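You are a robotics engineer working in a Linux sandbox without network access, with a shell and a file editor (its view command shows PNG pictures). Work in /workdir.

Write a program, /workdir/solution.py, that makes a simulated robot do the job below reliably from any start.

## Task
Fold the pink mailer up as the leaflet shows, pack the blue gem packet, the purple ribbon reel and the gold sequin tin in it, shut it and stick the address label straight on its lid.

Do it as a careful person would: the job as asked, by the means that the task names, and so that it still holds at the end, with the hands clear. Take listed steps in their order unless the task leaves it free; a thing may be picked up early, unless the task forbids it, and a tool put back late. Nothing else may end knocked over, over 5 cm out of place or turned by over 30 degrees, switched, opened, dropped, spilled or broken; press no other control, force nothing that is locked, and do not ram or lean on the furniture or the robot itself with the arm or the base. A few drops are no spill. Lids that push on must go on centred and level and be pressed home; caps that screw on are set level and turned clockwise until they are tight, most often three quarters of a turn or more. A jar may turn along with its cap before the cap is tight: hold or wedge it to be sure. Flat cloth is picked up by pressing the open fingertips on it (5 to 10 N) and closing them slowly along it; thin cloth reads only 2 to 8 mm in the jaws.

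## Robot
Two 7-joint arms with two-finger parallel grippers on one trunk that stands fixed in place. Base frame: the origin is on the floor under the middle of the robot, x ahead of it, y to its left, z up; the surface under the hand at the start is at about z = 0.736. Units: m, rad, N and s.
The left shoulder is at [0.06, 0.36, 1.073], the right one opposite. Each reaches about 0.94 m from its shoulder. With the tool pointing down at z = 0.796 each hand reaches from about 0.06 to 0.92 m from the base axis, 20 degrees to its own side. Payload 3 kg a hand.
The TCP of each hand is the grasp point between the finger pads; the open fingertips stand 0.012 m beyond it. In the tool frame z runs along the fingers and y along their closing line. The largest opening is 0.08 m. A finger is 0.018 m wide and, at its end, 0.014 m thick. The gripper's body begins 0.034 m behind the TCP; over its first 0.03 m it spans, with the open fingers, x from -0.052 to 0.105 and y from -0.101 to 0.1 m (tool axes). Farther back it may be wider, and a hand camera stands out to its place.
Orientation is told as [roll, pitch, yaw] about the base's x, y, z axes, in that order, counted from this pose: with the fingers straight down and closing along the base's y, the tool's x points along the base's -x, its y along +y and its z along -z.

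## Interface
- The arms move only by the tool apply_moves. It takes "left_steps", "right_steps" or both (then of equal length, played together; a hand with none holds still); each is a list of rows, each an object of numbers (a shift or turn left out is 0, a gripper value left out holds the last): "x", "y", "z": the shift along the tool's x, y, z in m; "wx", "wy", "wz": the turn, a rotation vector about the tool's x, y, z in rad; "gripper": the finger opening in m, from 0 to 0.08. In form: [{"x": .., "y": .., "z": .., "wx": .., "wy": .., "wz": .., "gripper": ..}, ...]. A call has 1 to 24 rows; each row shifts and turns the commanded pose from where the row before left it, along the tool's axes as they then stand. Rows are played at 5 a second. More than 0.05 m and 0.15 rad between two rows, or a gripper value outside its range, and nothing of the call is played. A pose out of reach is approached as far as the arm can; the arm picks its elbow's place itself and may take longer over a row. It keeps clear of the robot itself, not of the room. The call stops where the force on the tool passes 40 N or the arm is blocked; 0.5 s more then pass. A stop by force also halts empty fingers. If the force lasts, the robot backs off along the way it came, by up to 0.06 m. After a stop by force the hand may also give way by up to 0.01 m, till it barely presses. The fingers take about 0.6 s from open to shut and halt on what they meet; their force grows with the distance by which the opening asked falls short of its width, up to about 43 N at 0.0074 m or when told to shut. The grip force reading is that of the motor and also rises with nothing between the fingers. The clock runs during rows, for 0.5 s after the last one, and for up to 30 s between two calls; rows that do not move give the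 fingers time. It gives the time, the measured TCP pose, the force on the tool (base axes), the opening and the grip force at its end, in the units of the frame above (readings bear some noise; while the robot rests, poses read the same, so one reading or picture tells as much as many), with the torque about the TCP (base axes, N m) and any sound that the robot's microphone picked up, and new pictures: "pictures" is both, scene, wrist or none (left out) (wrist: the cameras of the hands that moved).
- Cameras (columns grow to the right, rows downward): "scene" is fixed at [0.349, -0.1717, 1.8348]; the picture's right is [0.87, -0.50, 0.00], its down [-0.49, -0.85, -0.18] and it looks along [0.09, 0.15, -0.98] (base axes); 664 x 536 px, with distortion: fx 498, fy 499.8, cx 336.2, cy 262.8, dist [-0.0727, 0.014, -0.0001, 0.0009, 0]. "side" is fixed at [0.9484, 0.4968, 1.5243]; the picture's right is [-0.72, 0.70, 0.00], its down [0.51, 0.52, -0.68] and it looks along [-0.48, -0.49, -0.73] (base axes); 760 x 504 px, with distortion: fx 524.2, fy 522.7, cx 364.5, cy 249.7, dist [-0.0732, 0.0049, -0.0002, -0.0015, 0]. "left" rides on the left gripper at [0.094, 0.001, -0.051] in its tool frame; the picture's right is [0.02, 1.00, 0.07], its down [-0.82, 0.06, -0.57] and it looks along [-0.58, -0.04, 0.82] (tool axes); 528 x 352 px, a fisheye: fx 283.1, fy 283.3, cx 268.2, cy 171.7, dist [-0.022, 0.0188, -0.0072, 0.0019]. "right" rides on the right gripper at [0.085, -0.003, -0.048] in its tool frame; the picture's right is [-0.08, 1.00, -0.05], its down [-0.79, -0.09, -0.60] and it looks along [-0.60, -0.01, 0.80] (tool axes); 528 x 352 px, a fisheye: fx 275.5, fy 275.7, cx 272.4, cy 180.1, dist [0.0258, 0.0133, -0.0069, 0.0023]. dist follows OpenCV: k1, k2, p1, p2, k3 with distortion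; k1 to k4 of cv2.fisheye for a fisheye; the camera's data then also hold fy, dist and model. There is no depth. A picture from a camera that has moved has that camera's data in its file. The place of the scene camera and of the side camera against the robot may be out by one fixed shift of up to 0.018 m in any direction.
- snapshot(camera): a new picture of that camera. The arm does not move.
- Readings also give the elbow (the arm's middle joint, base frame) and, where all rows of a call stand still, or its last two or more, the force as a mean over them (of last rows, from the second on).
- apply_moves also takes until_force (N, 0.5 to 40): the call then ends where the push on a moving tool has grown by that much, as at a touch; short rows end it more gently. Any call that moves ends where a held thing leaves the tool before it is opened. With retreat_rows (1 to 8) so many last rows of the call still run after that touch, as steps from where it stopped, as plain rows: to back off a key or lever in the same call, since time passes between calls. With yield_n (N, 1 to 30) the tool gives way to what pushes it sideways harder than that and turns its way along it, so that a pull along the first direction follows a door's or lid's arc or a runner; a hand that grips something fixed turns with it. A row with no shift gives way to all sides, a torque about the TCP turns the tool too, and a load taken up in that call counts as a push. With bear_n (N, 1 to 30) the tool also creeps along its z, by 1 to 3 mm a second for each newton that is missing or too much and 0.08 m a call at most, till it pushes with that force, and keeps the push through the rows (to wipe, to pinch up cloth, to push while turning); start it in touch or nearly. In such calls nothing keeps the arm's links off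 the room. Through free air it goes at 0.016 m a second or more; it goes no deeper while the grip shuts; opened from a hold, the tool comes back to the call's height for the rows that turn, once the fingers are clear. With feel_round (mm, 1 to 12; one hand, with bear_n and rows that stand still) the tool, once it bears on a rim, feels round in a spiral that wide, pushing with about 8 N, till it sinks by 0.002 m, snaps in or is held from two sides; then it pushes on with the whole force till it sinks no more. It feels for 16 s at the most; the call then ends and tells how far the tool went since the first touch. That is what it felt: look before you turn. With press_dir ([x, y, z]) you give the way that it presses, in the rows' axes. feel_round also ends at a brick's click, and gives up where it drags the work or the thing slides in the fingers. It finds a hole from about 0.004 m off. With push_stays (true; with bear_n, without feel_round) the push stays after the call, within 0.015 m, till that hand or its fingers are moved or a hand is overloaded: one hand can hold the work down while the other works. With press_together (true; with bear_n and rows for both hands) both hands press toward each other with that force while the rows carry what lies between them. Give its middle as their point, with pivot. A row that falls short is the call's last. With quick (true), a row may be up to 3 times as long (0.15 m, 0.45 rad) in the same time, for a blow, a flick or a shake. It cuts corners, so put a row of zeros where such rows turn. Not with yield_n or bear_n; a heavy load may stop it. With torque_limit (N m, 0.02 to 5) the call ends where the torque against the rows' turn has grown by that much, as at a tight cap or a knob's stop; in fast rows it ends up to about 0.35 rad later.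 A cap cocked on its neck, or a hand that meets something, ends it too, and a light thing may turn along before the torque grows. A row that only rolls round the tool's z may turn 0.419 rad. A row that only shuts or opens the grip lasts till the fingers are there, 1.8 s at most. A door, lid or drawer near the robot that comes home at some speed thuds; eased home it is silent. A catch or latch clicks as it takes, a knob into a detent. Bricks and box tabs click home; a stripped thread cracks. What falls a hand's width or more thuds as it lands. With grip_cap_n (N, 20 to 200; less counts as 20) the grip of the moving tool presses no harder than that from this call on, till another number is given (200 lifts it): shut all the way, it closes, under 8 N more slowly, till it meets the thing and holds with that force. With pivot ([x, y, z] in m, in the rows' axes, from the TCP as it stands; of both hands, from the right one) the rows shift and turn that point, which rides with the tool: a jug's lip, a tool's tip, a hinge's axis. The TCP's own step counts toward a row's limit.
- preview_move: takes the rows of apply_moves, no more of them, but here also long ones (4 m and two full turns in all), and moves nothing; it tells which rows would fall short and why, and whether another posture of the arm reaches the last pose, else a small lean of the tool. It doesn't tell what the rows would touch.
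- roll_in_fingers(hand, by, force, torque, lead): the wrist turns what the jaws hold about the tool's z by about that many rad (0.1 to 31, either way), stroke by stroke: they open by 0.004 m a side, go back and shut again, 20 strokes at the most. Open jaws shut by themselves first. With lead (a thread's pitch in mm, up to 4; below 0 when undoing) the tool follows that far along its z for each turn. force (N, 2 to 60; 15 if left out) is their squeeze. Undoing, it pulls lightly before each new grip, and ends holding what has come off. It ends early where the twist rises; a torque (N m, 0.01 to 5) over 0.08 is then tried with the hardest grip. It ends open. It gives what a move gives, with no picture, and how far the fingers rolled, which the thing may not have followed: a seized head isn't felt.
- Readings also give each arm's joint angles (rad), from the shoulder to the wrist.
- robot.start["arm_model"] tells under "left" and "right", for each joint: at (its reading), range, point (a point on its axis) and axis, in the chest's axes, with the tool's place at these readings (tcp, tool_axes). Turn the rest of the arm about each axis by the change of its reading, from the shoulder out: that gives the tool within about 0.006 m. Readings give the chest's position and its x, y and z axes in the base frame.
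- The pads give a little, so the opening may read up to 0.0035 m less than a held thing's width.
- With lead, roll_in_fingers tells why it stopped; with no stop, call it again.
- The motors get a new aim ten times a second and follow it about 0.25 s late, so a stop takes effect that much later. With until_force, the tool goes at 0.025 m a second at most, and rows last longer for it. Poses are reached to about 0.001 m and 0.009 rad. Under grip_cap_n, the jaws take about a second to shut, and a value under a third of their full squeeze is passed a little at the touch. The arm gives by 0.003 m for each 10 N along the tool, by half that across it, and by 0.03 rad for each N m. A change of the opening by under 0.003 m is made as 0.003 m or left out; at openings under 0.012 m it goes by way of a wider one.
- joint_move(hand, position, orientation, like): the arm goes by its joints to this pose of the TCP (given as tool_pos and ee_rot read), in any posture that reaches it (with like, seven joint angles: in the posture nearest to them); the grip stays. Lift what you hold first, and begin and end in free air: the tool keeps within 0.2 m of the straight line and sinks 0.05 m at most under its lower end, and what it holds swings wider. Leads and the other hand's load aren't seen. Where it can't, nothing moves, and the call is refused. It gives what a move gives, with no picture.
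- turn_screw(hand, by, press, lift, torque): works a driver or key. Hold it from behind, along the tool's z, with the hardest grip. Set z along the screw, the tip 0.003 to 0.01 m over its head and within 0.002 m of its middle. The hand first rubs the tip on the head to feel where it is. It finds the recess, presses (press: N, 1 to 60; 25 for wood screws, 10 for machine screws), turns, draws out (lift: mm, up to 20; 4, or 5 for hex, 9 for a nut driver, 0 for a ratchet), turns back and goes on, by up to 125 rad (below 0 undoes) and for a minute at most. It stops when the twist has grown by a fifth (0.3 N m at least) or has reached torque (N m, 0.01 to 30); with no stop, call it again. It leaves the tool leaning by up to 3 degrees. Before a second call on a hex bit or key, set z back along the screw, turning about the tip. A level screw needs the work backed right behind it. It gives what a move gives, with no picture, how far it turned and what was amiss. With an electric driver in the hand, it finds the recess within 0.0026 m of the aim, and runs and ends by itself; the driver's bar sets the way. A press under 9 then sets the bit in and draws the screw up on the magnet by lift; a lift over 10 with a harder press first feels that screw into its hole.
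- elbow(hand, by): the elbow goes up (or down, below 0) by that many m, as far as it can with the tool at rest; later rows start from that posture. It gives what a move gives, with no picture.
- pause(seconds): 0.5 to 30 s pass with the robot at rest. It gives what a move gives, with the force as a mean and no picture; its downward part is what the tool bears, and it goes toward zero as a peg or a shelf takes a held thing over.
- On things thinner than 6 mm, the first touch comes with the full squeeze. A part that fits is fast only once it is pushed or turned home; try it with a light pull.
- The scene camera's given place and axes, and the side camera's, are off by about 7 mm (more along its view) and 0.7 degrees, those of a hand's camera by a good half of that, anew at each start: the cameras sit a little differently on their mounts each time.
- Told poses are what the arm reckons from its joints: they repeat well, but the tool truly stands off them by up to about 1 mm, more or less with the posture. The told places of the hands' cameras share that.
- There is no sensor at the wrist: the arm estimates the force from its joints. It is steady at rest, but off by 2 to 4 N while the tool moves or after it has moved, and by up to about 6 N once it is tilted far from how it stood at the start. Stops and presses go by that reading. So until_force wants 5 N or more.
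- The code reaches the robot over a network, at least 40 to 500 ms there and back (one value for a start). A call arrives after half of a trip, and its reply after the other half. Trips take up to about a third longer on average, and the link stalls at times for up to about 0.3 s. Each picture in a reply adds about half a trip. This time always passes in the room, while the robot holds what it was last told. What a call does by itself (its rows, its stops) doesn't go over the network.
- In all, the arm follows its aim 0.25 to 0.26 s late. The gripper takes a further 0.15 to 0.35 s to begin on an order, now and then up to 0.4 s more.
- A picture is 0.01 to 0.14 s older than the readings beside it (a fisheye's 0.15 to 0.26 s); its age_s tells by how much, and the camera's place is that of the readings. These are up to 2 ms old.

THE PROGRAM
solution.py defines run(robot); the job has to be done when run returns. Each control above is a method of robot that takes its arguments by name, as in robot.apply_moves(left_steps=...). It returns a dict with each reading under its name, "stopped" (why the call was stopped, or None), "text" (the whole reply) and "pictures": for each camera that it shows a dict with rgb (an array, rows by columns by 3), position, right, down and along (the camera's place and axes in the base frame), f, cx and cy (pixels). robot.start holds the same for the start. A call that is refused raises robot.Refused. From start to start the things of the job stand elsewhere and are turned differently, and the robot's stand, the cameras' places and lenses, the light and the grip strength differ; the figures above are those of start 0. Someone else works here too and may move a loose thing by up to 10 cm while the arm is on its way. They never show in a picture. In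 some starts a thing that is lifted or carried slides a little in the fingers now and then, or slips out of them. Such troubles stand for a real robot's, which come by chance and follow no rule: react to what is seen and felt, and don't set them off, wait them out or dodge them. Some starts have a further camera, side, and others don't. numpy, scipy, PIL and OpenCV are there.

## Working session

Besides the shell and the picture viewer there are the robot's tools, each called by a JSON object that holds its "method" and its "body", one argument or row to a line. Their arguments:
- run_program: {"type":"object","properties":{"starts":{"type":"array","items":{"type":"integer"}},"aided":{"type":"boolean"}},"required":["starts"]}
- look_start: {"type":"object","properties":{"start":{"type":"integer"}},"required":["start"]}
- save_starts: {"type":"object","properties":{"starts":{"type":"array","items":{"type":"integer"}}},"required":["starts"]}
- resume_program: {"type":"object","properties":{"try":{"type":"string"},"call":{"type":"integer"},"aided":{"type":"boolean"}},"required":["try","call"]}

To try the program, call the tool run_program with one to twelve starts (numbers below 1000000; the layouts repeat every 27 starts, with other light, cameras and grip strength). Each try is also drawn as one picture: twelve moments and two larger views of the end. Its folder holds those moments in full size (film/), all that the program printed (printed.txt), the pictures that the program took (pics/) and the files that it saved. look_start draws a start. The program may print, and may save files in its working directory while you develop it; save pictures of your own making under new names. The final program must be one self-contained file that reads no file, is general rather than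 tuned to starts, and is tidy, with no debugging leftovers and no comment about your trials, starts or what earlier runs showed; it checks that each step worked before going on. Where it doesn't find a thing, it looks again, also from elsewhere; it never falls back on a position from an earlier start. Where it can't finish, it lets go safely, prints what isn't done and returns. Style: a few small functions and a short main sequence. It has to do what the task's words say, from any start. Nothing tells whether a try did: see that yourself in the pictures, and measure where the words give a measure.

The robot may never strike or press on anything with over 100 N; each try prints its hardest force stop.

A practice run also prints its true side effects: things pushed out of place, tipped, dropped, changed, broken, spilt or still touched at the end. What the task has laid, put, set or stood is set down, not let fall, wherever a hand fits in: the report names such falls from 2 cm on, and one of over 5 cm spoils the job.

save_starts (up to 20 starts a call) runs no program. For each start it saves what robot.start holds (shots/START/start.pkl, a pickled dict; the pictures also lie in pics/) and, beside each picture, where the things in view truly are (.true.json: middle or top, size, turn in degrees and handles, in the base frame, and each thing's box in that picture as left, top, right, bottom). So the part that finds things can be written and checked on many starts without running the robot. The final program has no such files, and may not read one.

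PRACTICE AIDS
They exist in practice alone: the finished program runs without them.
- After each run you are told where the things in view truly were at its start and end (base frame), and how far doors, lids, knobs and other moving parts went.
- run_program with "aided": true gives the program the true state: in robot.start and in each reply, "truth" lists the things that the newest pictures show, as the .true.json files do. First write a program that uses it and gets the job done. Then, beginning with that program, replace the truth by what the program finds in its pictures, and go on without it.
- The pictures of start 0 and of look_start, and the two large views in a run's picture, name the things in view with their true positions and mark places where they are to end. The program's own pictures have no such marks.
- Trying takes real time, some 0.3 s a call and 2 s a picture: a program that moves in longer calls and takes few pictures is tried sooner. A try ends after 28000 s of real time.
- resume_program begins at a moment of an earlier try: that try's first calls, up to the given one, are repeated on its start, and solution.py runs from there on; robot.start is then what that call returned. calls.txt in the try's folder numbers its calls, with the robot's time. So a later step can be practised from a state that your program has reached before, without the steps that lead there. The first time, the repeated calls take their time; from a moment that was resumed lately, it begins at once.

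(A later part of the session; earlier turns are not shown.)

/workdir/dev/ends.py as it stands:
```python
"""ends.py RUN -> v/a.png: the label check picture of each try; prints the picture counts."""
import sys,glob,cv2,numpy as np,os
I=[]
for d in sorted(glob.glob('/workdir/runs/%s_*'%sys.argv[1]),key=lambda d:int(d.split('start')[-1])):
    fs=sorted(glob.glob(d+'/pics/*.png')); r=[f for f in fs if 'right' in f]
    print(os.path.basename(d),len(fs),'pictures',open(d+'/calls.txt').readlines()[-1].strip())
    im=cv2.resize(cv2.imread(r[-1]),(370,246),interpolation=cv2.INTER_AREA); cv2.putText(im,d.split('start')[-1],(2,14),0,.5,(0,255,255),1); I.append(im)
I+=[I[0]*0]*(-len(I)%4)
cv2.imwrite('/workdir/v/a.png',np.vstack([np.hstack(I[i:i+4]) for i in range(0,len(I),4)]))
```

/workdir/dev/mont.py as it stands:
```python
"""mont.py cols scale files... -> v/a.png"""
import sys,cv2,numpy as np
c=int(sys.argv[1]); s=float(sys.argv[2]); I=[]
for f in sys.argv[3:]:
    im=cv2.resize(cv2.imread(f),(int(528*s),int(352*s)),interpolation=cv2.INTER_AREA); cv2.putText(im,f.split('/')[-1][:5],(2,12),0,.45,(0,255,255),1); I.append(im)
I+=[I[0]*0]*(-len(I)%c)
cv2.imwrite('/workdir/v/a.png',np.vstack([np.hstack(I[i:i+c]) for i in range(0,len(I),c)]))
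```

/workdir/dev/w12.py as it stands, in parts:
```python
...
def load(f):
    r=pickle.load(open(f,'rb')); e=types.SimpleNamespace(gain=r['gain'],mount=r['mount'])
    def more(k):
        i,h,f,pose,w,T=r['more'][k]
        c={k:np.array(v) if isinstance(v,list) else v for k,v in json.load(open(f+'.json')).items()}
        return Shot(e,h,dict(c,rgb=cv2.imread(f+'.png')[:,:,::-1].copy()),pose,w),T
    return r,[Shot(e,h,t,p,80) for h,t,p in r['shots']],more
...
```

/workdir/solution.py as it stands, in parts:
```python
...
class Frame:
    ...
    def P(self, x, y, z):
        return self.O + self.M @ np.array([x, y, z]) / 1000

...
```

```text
truly, at the start (base frame, m): pink mailer middle [0.514, -0.091, 0.748], turned -87.0 degrees; blue gem packet middle [0.513, 0.184, 0.754], turned -101.0 degrees; pink mailer inside top [0.518, -0.09, 0.749], turned -87.0 degrees; purple ribbon reel middle [0.51, -0.469, 0.754], turned -68.0 degrees; gold sequin tin middle [0.624, 0.22, 0.754], turned -118.0 degrees; address label middle [0.628, -0.412, 0.822], turned -116.0 degrees; pink mailer left inner wall middle [0.505, 0.095, 0.748], turned to -0.0 degrees (shut 90.0, open 0.0); pink mailer left wall top middle [0.507, 0.062, 0.748], turned to -0.0 degrees (shut 90.0, open 0.0); pink mailer left back ear middle [0.589, 0.02, 0.748], turned to 0.0 degrees (shut 90.0, open 0.0); pink mailer left outer wall middle [0.508, 0.028, 0.748], turned to -0.0 degrees (shut 90.0, open 0.0); pink mailer left lid wing middle [0.671, 0.016, 0.748], turned to 0.0 degrees (shut 90.0, open 0.0); pink mailer left front ear middle [0.428, 0.013, 0.748], turned to -0.0 degrees (shut 90.0, open 0.0); pink mailer back wall middle [0.596, -0.087, 0.748], turned to -0.0 degrees (shut 90.0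, open 0.0); pink mailer lid middle [0.676, -0.083, 0.748], turned to -0.0 degrees (shut 90.0, open 0.0); pink mailer right inner wall middle [0.522, -0.276, 0.748], turned to -0.0 degrees (shut 90.0, open 0.0); pink mailer right wall top middle [0.521, -0.243, 0.748], turned to -0.0 degrees (shut 90.0, open 0.0)
truly, at the end (base frame, m): pink mailer middle [0.549, 0.034, 0.748], turned -91.0 degrees; blue gem packet middle [0.552, 0.001, 0.757], turned 1.0 degrees; pink mailer inside top [0.553, 0.033, 0.749], turned -91.0 degrees; purple ribbon reel middle [0.546, 0.06, 0.757], turned -69.0 degrees; gold sequin tin middle [0.546, 0.008, 0.772], turned -113.0 degrees; address label middle [0.548, 0.016, 0.808], turned -89.0 degrees; pink mailer right wall top middle [0.548, -0.052, 0.809], turned to 88.9 degrees (shut 90.0, open 0.0); label feeder middle [0.671, -0.433, 0.784], turned -116.0 degrees; pink mailer right outer wall middle [0.548, -0.055, 0.779], turned to 89.5 degrees (shut 90.0, open 0.0); pink mailer right front ear middle [0.518, -0.051, 0.777], turned to 89.4 degrees (shut 90.0, open 0.0); pink mailer right lid wing middle [0.549, -0.043, 0.784], turned to 92.2 degrees (shut 90.0, open 0.0); pink mailer right inner wall middle [0.548, -0.048, 0.779], turned to 90.4 degrees (shut 90.0, open 0.0); pink mailer left wall top middle [0.551, 0.119, 0.809], turned to 89.4 degrees (shut 90.0, open 0.0); pink mailer right back ear middle [0.576, -0.052, 0.777], turned to 89.5 degrees (shut 90.0, open 0.0); pink mailer left outer wall middle [0.551, 0.122, 0.779], turned to 89.5 degrees (shut 90.0, open 0.0); pink mailer left front ear middle [0.521, 0.119, 0.777], turned to 89.4 degrees (shut 90.0, open 0.0)
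truly, parts that move: pink mailer left inner wall turns from 90 (shut) to 0 (open) degrees: -0 at the start, -0 to 141 on the way, 90 at the end; pink mailer left wall top turns from 90 (shut) to 0 (open) degrees: -0 at the start, -2.2 to 90.9 on the way, 89.4 at the end; pink mailer left back ear turns from 90 (shut) to 0 (open) degrees: 0 at the start, 0 to 147.2 on the way, 89.5 at the end; pink mailer left outer wall turns from 90 (shut) to 0 (open) degrees: -0 at the start, -0 to 90.5 on the way, 89.5 at the end; pink mailer left lid wing turns from 90 (shut) to 0 (open) degrees: 0 at the start, 0 to 156 on the way, 92.3 at the end; pink mailer left front ear turns from 90 (shut) to 0 (open) degrees: -0 at the start, -55.3 to 143.8 on the way, 89.4 at the end; pink mailer back wall turns from 90 (shut) to 0 (open) degrees: -0 at the start, -0 to 91.2 on the way, 91.1 at the end; pink mailer lid turns from 90 (shut) to 0 (open) degrees: -0 at the start, -17.9 to 91.5 on the way, 91.5 at the end

start 1043: the program ran to its end; ended at 1334 s after 617 calls; force stops 1, the hardest at 40 N; side effects: none; picture: runs/099_start1043/film.png
truly, at the start (base frame, m): pink mailer middle [0.515, 0.029, 0.743], turned -88.0 degrees; blue gem packet middle [0.388, 0.326, 0.75], turned -96.0 degrees; pink mailer inside top [0.519, 0.029, 0.744], turned -88.0 degrees; purple ribbon reel middle [0.64, 0.249, 0.749], turned 130.0 degrees; gold sequin tin middle [0.472, -0.216, 0.749], turned 86.0 degrees; address label middle [0.612, -0.407, 0.817], turned -60.0 degrees; pink mailer left lid wing middle [0.673, 0.135, 0.743], turned to 0.0 degrees (shut 90.0, open 0.0); pink mailer left back ear middle [0.591, 0.14, 0.743], turned to 0.0 degrees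 (shut 90.0, open 0.0); label feeder middle [0.654, -0.383, 0.779], turned -60.0 degrees; pink mailer left inner wall middle [0.508, 0.215, 0.743], turned to -0.0 degrees (shut 90.0, open 0.0); pink mailer left wall top middle [0.509, 0.182, 0.743], turned to -0.0 degrees (shut 90.0, open 0.0); pink mailer left outer wall middle [0.51, 0.148, 0.743], turned to -0.0 degrees (shut 90.0, open 0.0); pink mailer right inner wall middle [0.522, -0.156, 0.743], turned to -0.0 degrees (shut 90.0, open 0.0); pink mailer lid middle [0.677, 0.036, 0.743], turned to -0.0 degrees (shut 90.0, open 0.0); pink mailer right wall top middle [0.521, -0.123, 0.743], turned to -0.0 degrees (shut 90.0, open 0.0); pink mailer back wall middle [0.597, 0.032, 0.743], turned to -0.0 degrees (shut 90.0, open 0.0)
truly, at the end (base frame, m): pink mailer middle [0.509, 0.045, 0.743], turned -91.0 degrees; blue gem packet middle [0.51, 0.016, 0.753], turned 0.0 degrees; pink mailer inside top [0.513, 0.045, 0.744], turned -91.0 degrees; purple ribbon reel middle [0.507, 0.074, 0.752], turned 134.0 degrees; gold sequin tin middle [0.506, 0.02, 0.769], turned 76.0 degrees; address label middle [0.51, 0.026, 0.803], turned -91.0 degrees; label feeder middle [0.654, -0.383, 0.779], turned -60.0 degrees; pink mailer right wall top middle [0.508, -0.04, 0.804], turned to 88.7 degrees (shut 90.0, open 0.0); pink mailer left wall top middle [0.511, 0.13, 0.804], turned to 89.8 degrees (shut 90.0, open 0.0); pink mailer right outer wall middle [0.507, -0.044, 0.773], turned to 89.5 degrees (shut 90.0, open 0.0); pink mailer right back ear middle [0.536, -0.041, 0.771], turned to 89.5 degrees (shut 90.0, open 0.0); pink mailer right inner wall middle [0.508, -0.037, 0.774], turned to 90.6 degrees (shut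 90.0, open 0.0); pink mailer right lid wing middle [0.509, -0.031, 0.779], turned to 92.6 degrees (shut 90.0, open 0.0); pink mailer right front ear middle [0.478, -0.04, 0.772], turned to 89.4 degrees (shut 90.0, open 0.0); pink mailer left outer wall middle [0.511, 0.133, 0.773], turned to 89.5 degrees (shut 90.0, open 0.0); pink mailer left lid wing middle [0.512, 0.121, 0.779], turned to 91.6 degrees (shut 90.0, open 0.0)
truly, parts that move: pink mailer left lid wing turns from 90 (shut) to 0 (open) degrees: 0 at the start, 0 to 154.5 on the way, 91.6 at the end; pink mailer left back ear turns from 90 (shut) to 0 (open) degrees: 0 at the start, 0 to 148.9 on the way, 89.5 at the end; pink mailer left inner wall turns from 90 (shut) to 0 (open) degrees: -0 at the start, -0 to 141 on the way, 89.5 at the end; pink mailer left wall top turns from 90 (shut) to 0 (open) degrees: -0 at the start, -2.3 to 91.3 on the way, 89.8 at the end; pink mailer left outer wall turns from 90 (shut) to 0 (open) degrees: -0 at the start, -0 to 90.5 on the way, 89.5 at the end; pink mailer right inner wall turns from 90 (shut) to 0 (open) degrees: -0 at the start, -0 to 139.5 on the way, 90.6 at the end; pink mailer lid turns from 90 (shut) to 0 (open) degrees: -0 at the start, -16.8 to 91.5 on the way, 91.5 at the end; pink mailer right wall top turns from 90 (shut) to 0 (open) degrees: -0 at the start, -2.2 to 90.6 on the way, 88.7 at the end

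start 1067: the program ran to its end; ended at 1220 s after 584 calls; force stops 2, the hardest at 42 N; side effects: none; picture: runs/099_start1067/film.png
truly, at the start (base frame, m): pink mailer middle [0.541, -0.204, 0.744], turned -70.0 degrees; blue gem packet middle [0.676, 0.084, 0.75], turned 0.0 degrees; pink mailer inside top [0.545, -0.203, 0.746], turned -70.0 degrees; purple ribbon reel middle [0.521, 0.197, 0.751], turned -162.0 degrees; gold sequin tin middle [0.525, -0.468, 0.751], turned 162.0 degrees; address label middle [0.645, -0.508, 0.818], turned -74.0 degrees; pink mailer right front ear middle [0.503, -0.333, 0.744], turned to -0.0 degrees (shut 90.0, open 0.0); pink mailer left back ear middle [0.58, -0.076, 0.744], turned to 0.0 degrees (shut 90.0, open 0.0); pink mailer left inner wall middle [0.478, -0.03, 0.744], turned to -0.0 degrees (shut 90.0, open 0.0); pink mailer left wall top middle [0.489, -0.061, 0.744], turned to -0.0 degrees (shut 90.0, open 0.0); pink mailer left outer wall middle [0.501, -0.093, 0.744], turned to -0.0 degrees (shut 90.0, open 0.0); pink mailer left lid wing middle [0.66, -0.055, 0.744], turned to 0.0 degrees (shut 90.0, open 0.0); pink mailer front wall middle [0.465, -0.233, 0.744], turned to 0.0 degrees (shut 90.0, open 0.0); pink mailer right wall top middle [0.594, -0.348, 0.744], turned to -0.0 degrees (shut 90.0, open 0.0); pink mailer right outer wall middle [0.582, -0.316, 0.744], turned to -0.0 degrees (shut 90.0, open 0.0); pink mailer right inner wall middle [0.605, -0.379, 0.744], turned to -0.0 degrees (shut 90.0, open 0.0)
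truly, at the end (base frame, m): pink mailer middle [0.572, 0.038, 0.744], turned -92.0 degrees; blue gem packet middle [0.574, 0.005, 0.753], turned -2.0 degrees; pink mailer inside top [0.576, 0.038, 0.746], turned -92.0 degrees; purple ribbon reel middle [0.571, 0.065, 0.754], turned -145.0 degrees; gold sequin tin middle [0.566, 0.013, 0.769], turned 159.0 degrees; address label middle [0.572, 0.018, 0.805], turned -93.0 degrees; pink mailer right wall top middle [0.569, -0.047, 0.805], turned to 89.2 degrees (shut 90.0, open 0.0); pink mailer left wall top middle [0.576, 0.123, 0.805], turned to 89.5 degrees (shut 90.0, open 0.0); pink mailer right outer wall middle [0.568, -0.051, 0.775], turned to 89.5 degrees (shut 90.0, open 0.0); pink mailer right front ear middle [0.539, -0.046, 0.774], turned to 89.4 degrees (shut 90.0, open 0.0); pink mailer right inner wall middle [0.569, -0.044, 0.776], turned to 90.1 degrees (shut 90.0, open 0.0); pink mailer right lid wing middle [0.57, -0.038, 0.781], turned to 92.9 degrees (shut 90.0, open 0.0); pink mailer right back ear middle [0.597, -0.048, 0.773], turned to 89.5 degrees (shut 90.0, open 0.0); pink mailer left front ear middle [0.546, 0.124, 0.774], turned to 89.4 degrees (shut 90.0, open 0.0); pink mailer left outer wall middle [0.576, 0.126, 0.775], turned to 89.5 degrees (shut 90.0, open 0.0); pink mailer left inner wall middle [0.575, 0.119, 0.776], turned to 89.8 degrees (shut 90.0, open 0.0)
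truly, parts that move: pink mailer right front ear turns from 90 (shut) to 0 (open) degrees: -0 at the start, -62.1 to 154.8 on the way, 89.4 at the end; pink mailer left back ear turns from 90 (shut) to 0 (open) degrees: 0 at the start, -0.1 to 151.9 on the way, 89.5 at the end; pink mailer left inner wall turns from 90 (shut) to 0 (open) degrees: -0 at the start, -0 to 140.8 on the way, 89.8 at the end; pink mailer left wall top turns from 90 (shut) to 0 (open) degrees: -0 at the start, -2.2 to 91 on the way, 89.5 at the end; pink mailer left outer wall turns from 90 (shut) to 0 (open) degrees: -0 at the start, -0.1 to 90.5 on the way, 89.5 at the end; pink mailer left lid wing turns from 90 (shut) to 0 (open) degrees: 0 at the start, 0 to 155.3 on the way, 91.8 at the end; pink mailer front wall turns from 90 (shut) to 0 (open) degrees: 0 at the start, 0 to 156 on the way, 89.3 at the end; pink mailer right wall top turns from 90 (shut) to 0 (open) degrees: -0 at the start, -2.2 to 90.2 on the way, 89.2 at the end

start 1098: the program ran to its end; ended at 1334 s after 636 calls; force stops 1, the hardest at 40 N; side effects: none; picture: runs/099_start1098/film.png
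truly, at the start (base frame, m): pink mailer middle [0.391, -0.017, 0.74], turned -94.0 degrees; blue gem packet middle [0.441, 0.283, 0.747], turned -132.0 degrees; pink mailer inside top [0.395, -0.018, 0.742], turned -94.0 degrees; purple ribbon reel middle [0.578, 0.132, 0.747], turned 93.0 degrees; gold sequin tin middle [0.461, -0.262, 0.747], turned 133.0 degrees; address label middle [0.634, -0.308, 0.814], turned -69.0 degrees; pink mailer right inner wall middle [0.38, -0.203, 0.74], turned to -0.0 degrees (shut 90.0, open 0.0); pink mailer right back ear middle [0.465, -0.13, 0.74], turned to 0.0 degrees (shut 90.0, open 0.0); pink mailer right lid wing middle [0.547, -0.126, 0.74], turned to 0.0 degrees (shut 90.0, open 0.0); label feeder middle [0.678, -0.29, 0.776], turned -69.0 degrees; pink mailer right wall top middle [0.382, -0.17, 0.74], turned to -0.0 degrees (shut 90.0, open 0.0); pink mailer right outer wall middle [0.384, -0.136, 0.74], turned to -0.0 degrees (shut 90.0, open 0.0); pink mailer back wall middle [0.473, -0.022, 0.74], turned to -0.0 degrees (shut 90.0, open 0.0); pink mailer lid middle [0.553, -0.027, 0.74], turned to -0.0 degrees (shut 90.0, open 0.0); pink mailer right front ear middle [0.304, -0.12, 0.74], turned to -0.0 degrees (shut 90.0, open 0.0); pink mailer left lid wing middle [0.56, 0.072, 0.74], turned to 0.0 degrees (shut 90.0, open 0.0)
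truly, at the end (base frame, m): pink mailer middle [0.443, 0.059, 0.74], turned -95.0 degrees; blue gem packet middle [0.442, 0.029, 0.75], turned 175.0 degrees; pink mailer inside top [0.447, 0.059, 0.742], turned -95.0 degrees; purple ribbon reel middle [0.442, 0.09, 0.75], turned 102.0 degrees; gold sequin tin middle [0.437, 0.037, 0.766], turned 129.0 degrees; address label middle [0.441, 0.041, 0.801], turned -95.0 degrees; label feeder middle [0.678, -0.29, 0.776], turned -69.0 degrees; pink mailer left wall top middle [0.45, 0.144, 0.801], turned to 90.0 degrees (shut 90.0, open 0.0); pink mailer right wall top middle [0.435, -0.025, 0.801], turned to 88.0 degrees (shut 90.0, open 0.0); pink mailer left outer wall middle [0.45, 0.148, 0.771], turned to 89.5 degrees (shut 90.0, open 0.0); pink mailer left back ear middle [0.478, 0.142, 0.769], turned to 89.5 degrees (shut 90.0, open 0.0); pink mailer left lid wing middle [0.451, 0.135, 0.777], turned to 92.6 degrees (shut 90.0, open 0.0); pink mailer left inner wall middle [0.45, 0.141, 0.772], turned to 89.4 degrees (shut 90.0, open 0.0); pink mailer left front ear middle [0.421, 0.147, 0.77], turned to 89.4 degrees (shut 90.0, open 0.0); pink mailer right back ear middle [0.464, -0.028, 0.769], turned to 89.5 degrees (shut 90.0, open 0.0); pink mailer right outer wall middle [0.435, -0.029, 0.771], turned to 89.5 degrees (shut 90.0, open 0.0)
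truly, parts that move: pink mailer right inner wall turns from 90 (shut) to 0 (open) degrees: -0 at the start, -0 to 139.3 on the way, 91.3 at the end; pink mailer right back ear turns from 90 (shut) to 0 (open) degrees: 0 at the start, -0.1 to 150.2 on the way, 89.5 at the end; pink mailer right lid wing turns from 90 (shut) to 0 (open) degrees: 0 at the start, 0 to 156.8 on the way, 93.5 at the end; pink mailer right wall top turns from 90 (shut) to 0 (open) degrees: -0 at the start, -2.3 to 89.8 on the way, 88 at the end; pink mailer right outer wall turns from 90 (shut) to 0 (open) degrees: -0 at the start, -0.3 to 90.6 on the way, 89.5 at the end; pink mailer back wall turns from 90 (shut) to 0 (open) degrees: -0 at the start, -0 to 91.2 on the way, 91.1 at the end; pink mailer lid turns from 90 (shut) to 0 (open) degrees: -0 at the start, -17.3 to 91.5 on the way, 91.5 at the end; pink mailer right front ear turns from 90 (shut) to 0 (open) degrees: -0 at the start, -62.3 to 150.5 on the way, 89.4 at the end
```

```bash
cd /workdir; cat runs/099_*/printed.txt; cmp solution.py runs/099_start609/solution.py && echo same file; OMP_NUM_THREADS=1 python3 dev/ly.py 099 | cut -d'|' -f1,2; python3 dev/ends.py 099 >/dev/null
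python3 - <<'EOF'
import glob,json,numpy as np
# camera heights tell the kind of each picture: l = last look before a grip, B = look into the box after letting go
for d in sorted(glob.glob('/workdir/runs/099_*'),key=lambda d:int(d.split('start')[-1])):
    fs=sorted(f for f in glob.glob(d+'/pics/*.json') if '/000' not in f); P=np.array([json.load(open(f))['position'] for f in fs])
    z0=P[-1,2]-.232; box=P[-1,:2]+(.1,.02)
    out=[]
    for i,(f,p) in enumerate(zip(fs,P)):
        h=(p[2]-z0)*1000; n=f.split('/')[-1][:5]
        if 95<h<128 and np.linalg.norm(p[:2]-box)>.0: out.append(n)
    print(d.split('/')[-1],*out)
EOF
grep -n "print(\|open(\|truth" solution.py
```

```text
same file
099_start1012  box -91.0 -> -91.1 (0.90 0.89) moved [-1.  2.] | label-box 1.6 at [19. -2.] 
099_start1043  box -91.0 -> -90.7 (0.91 0.93) moved [2. 2.] | label-box -0.0 at [19. -0.] 
099_start1067  box -92.4 -> -92.5 (0.94 0.93) moved [-0.  4.] | label-box -0.8 at [20. -1.] 
099_start1098  box -95.3 -> -95.0 (0.90 0.93) moved [2. 2.] | label-box -0.4 at [19. -2.] 
099_start609   box -94.4 -> -94.0 (0.95 0.93) moved [-0.  2.] | label-box -0.5 at [20. -0.] 
099_start695   box -91.7 -> -90.3 (0.91 0.88) moved [1. 1.] | label-box -1.9 at [20. -1.] 
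099_start724   box -93.4 -> -93.4 (0.92 0.89) moved [-0.  1.] | label-box -1.3 at [19. -2.] 
099_start842   box -91.4 -> -91.4 (0.94 0.92) moved [-1.  3.] | label-box 1.3 at [19.  0.] 
099_start875   box -95.0 -> -94.9 (0.93 0.90) moved [-0.  1.] | label-box 1.6 at [19. -1.] 
099_start914   box -90.8 -> -88.4 (0.92 0.89) moved [-2.  5.] | label-box -2.3 at [22. -1.] 
099_start968   box -90.8 -> -91.0 (0.92 0.88) moved [1. 3.] | label-box 0.7 at [18. -0.] 
099_start974   box -94.5 -> -94.2 (0.96 0.92) moved [-2.  2.] | label-box -0.3 at [19. -1.] 
099_start609 047_l 417_l 447_l 477_r
099_start695 047_l 074_l 435_l 465_l 495_r
099_start724 051_l 079_l 476_r 507_l 538_l
099_start842 047_l 074_l 427_l 457_l 487_r
099_start875 046_l 073_l 433_l 464_r 493_l
099_start914 047_l 074_l 473_l 503_r 533_l
099_start968 046_l 073_l 424_l 454_r 484_l 502_l
099_start974 048_l 075_l 466_l 497_r 527_l
099_start1012 048_l 076_l 429_l 460_r 490_l
099_start1043 060_l 087_r 113_l 126_l 480_l 511_l 541_r
099_start1067 047_l 074_l 444_l 474_l 504_r
099_start1098 049_l 076_l 441_l 468_l 498_l 528_r 556_r
1378:        print(f"Not done: {', '.join(jobs)}; {trouble}.")
```

View /workdir/v/a.png

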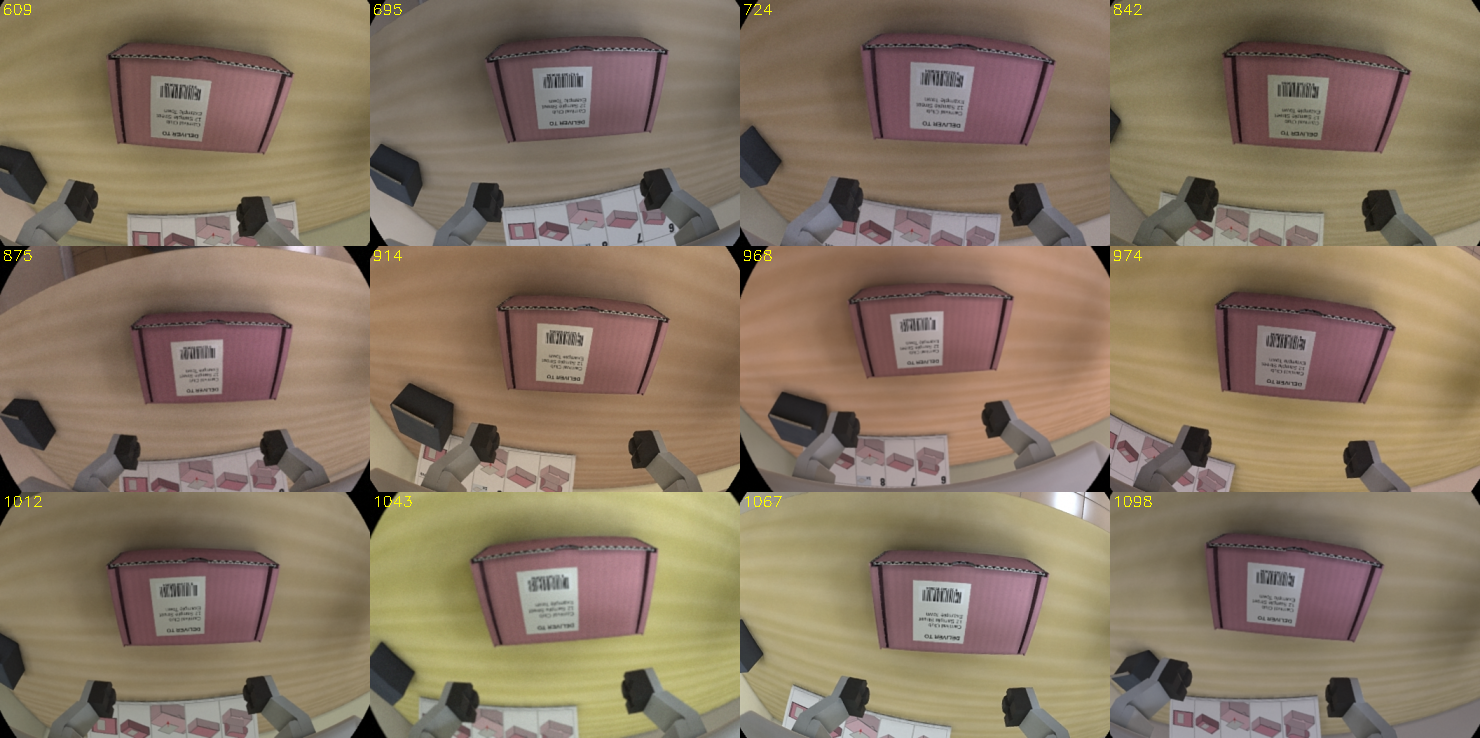

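```bash
cd /workdir && python3 - <<'EOF'
import glob,os
def seq(s,n,ks):
    fs=sorted(glob.glob('/workdir/runs/099_start%d/pics/*.png'%s)); i=[os.path.basename(f)[:3] for f in fs].index(n); return [fs[i+k] for k in ks]
F=seq(1098,'441',(0,1,2))+seq(1098,'528',(0,1,2))+seq(968,'484',(-1,0,1))+seq(1043,'113',(-1,0,1))
os.system('python3 dev/mont.py 3 0.55 '+' '.join(F))
EOF
```

```text
(no output)
```

View /workdir/v/a.png

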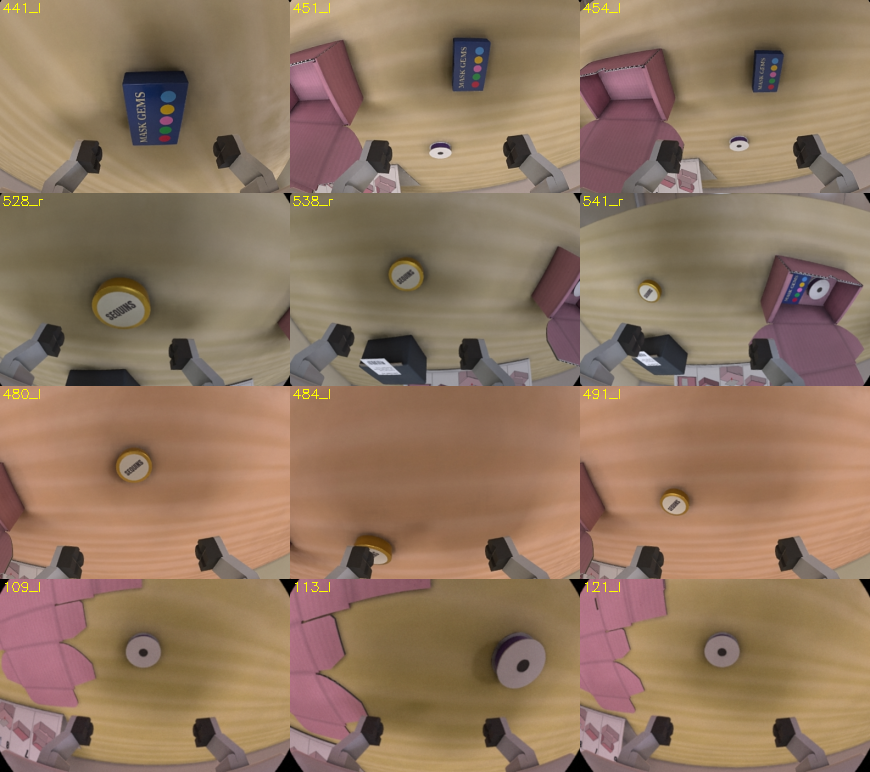

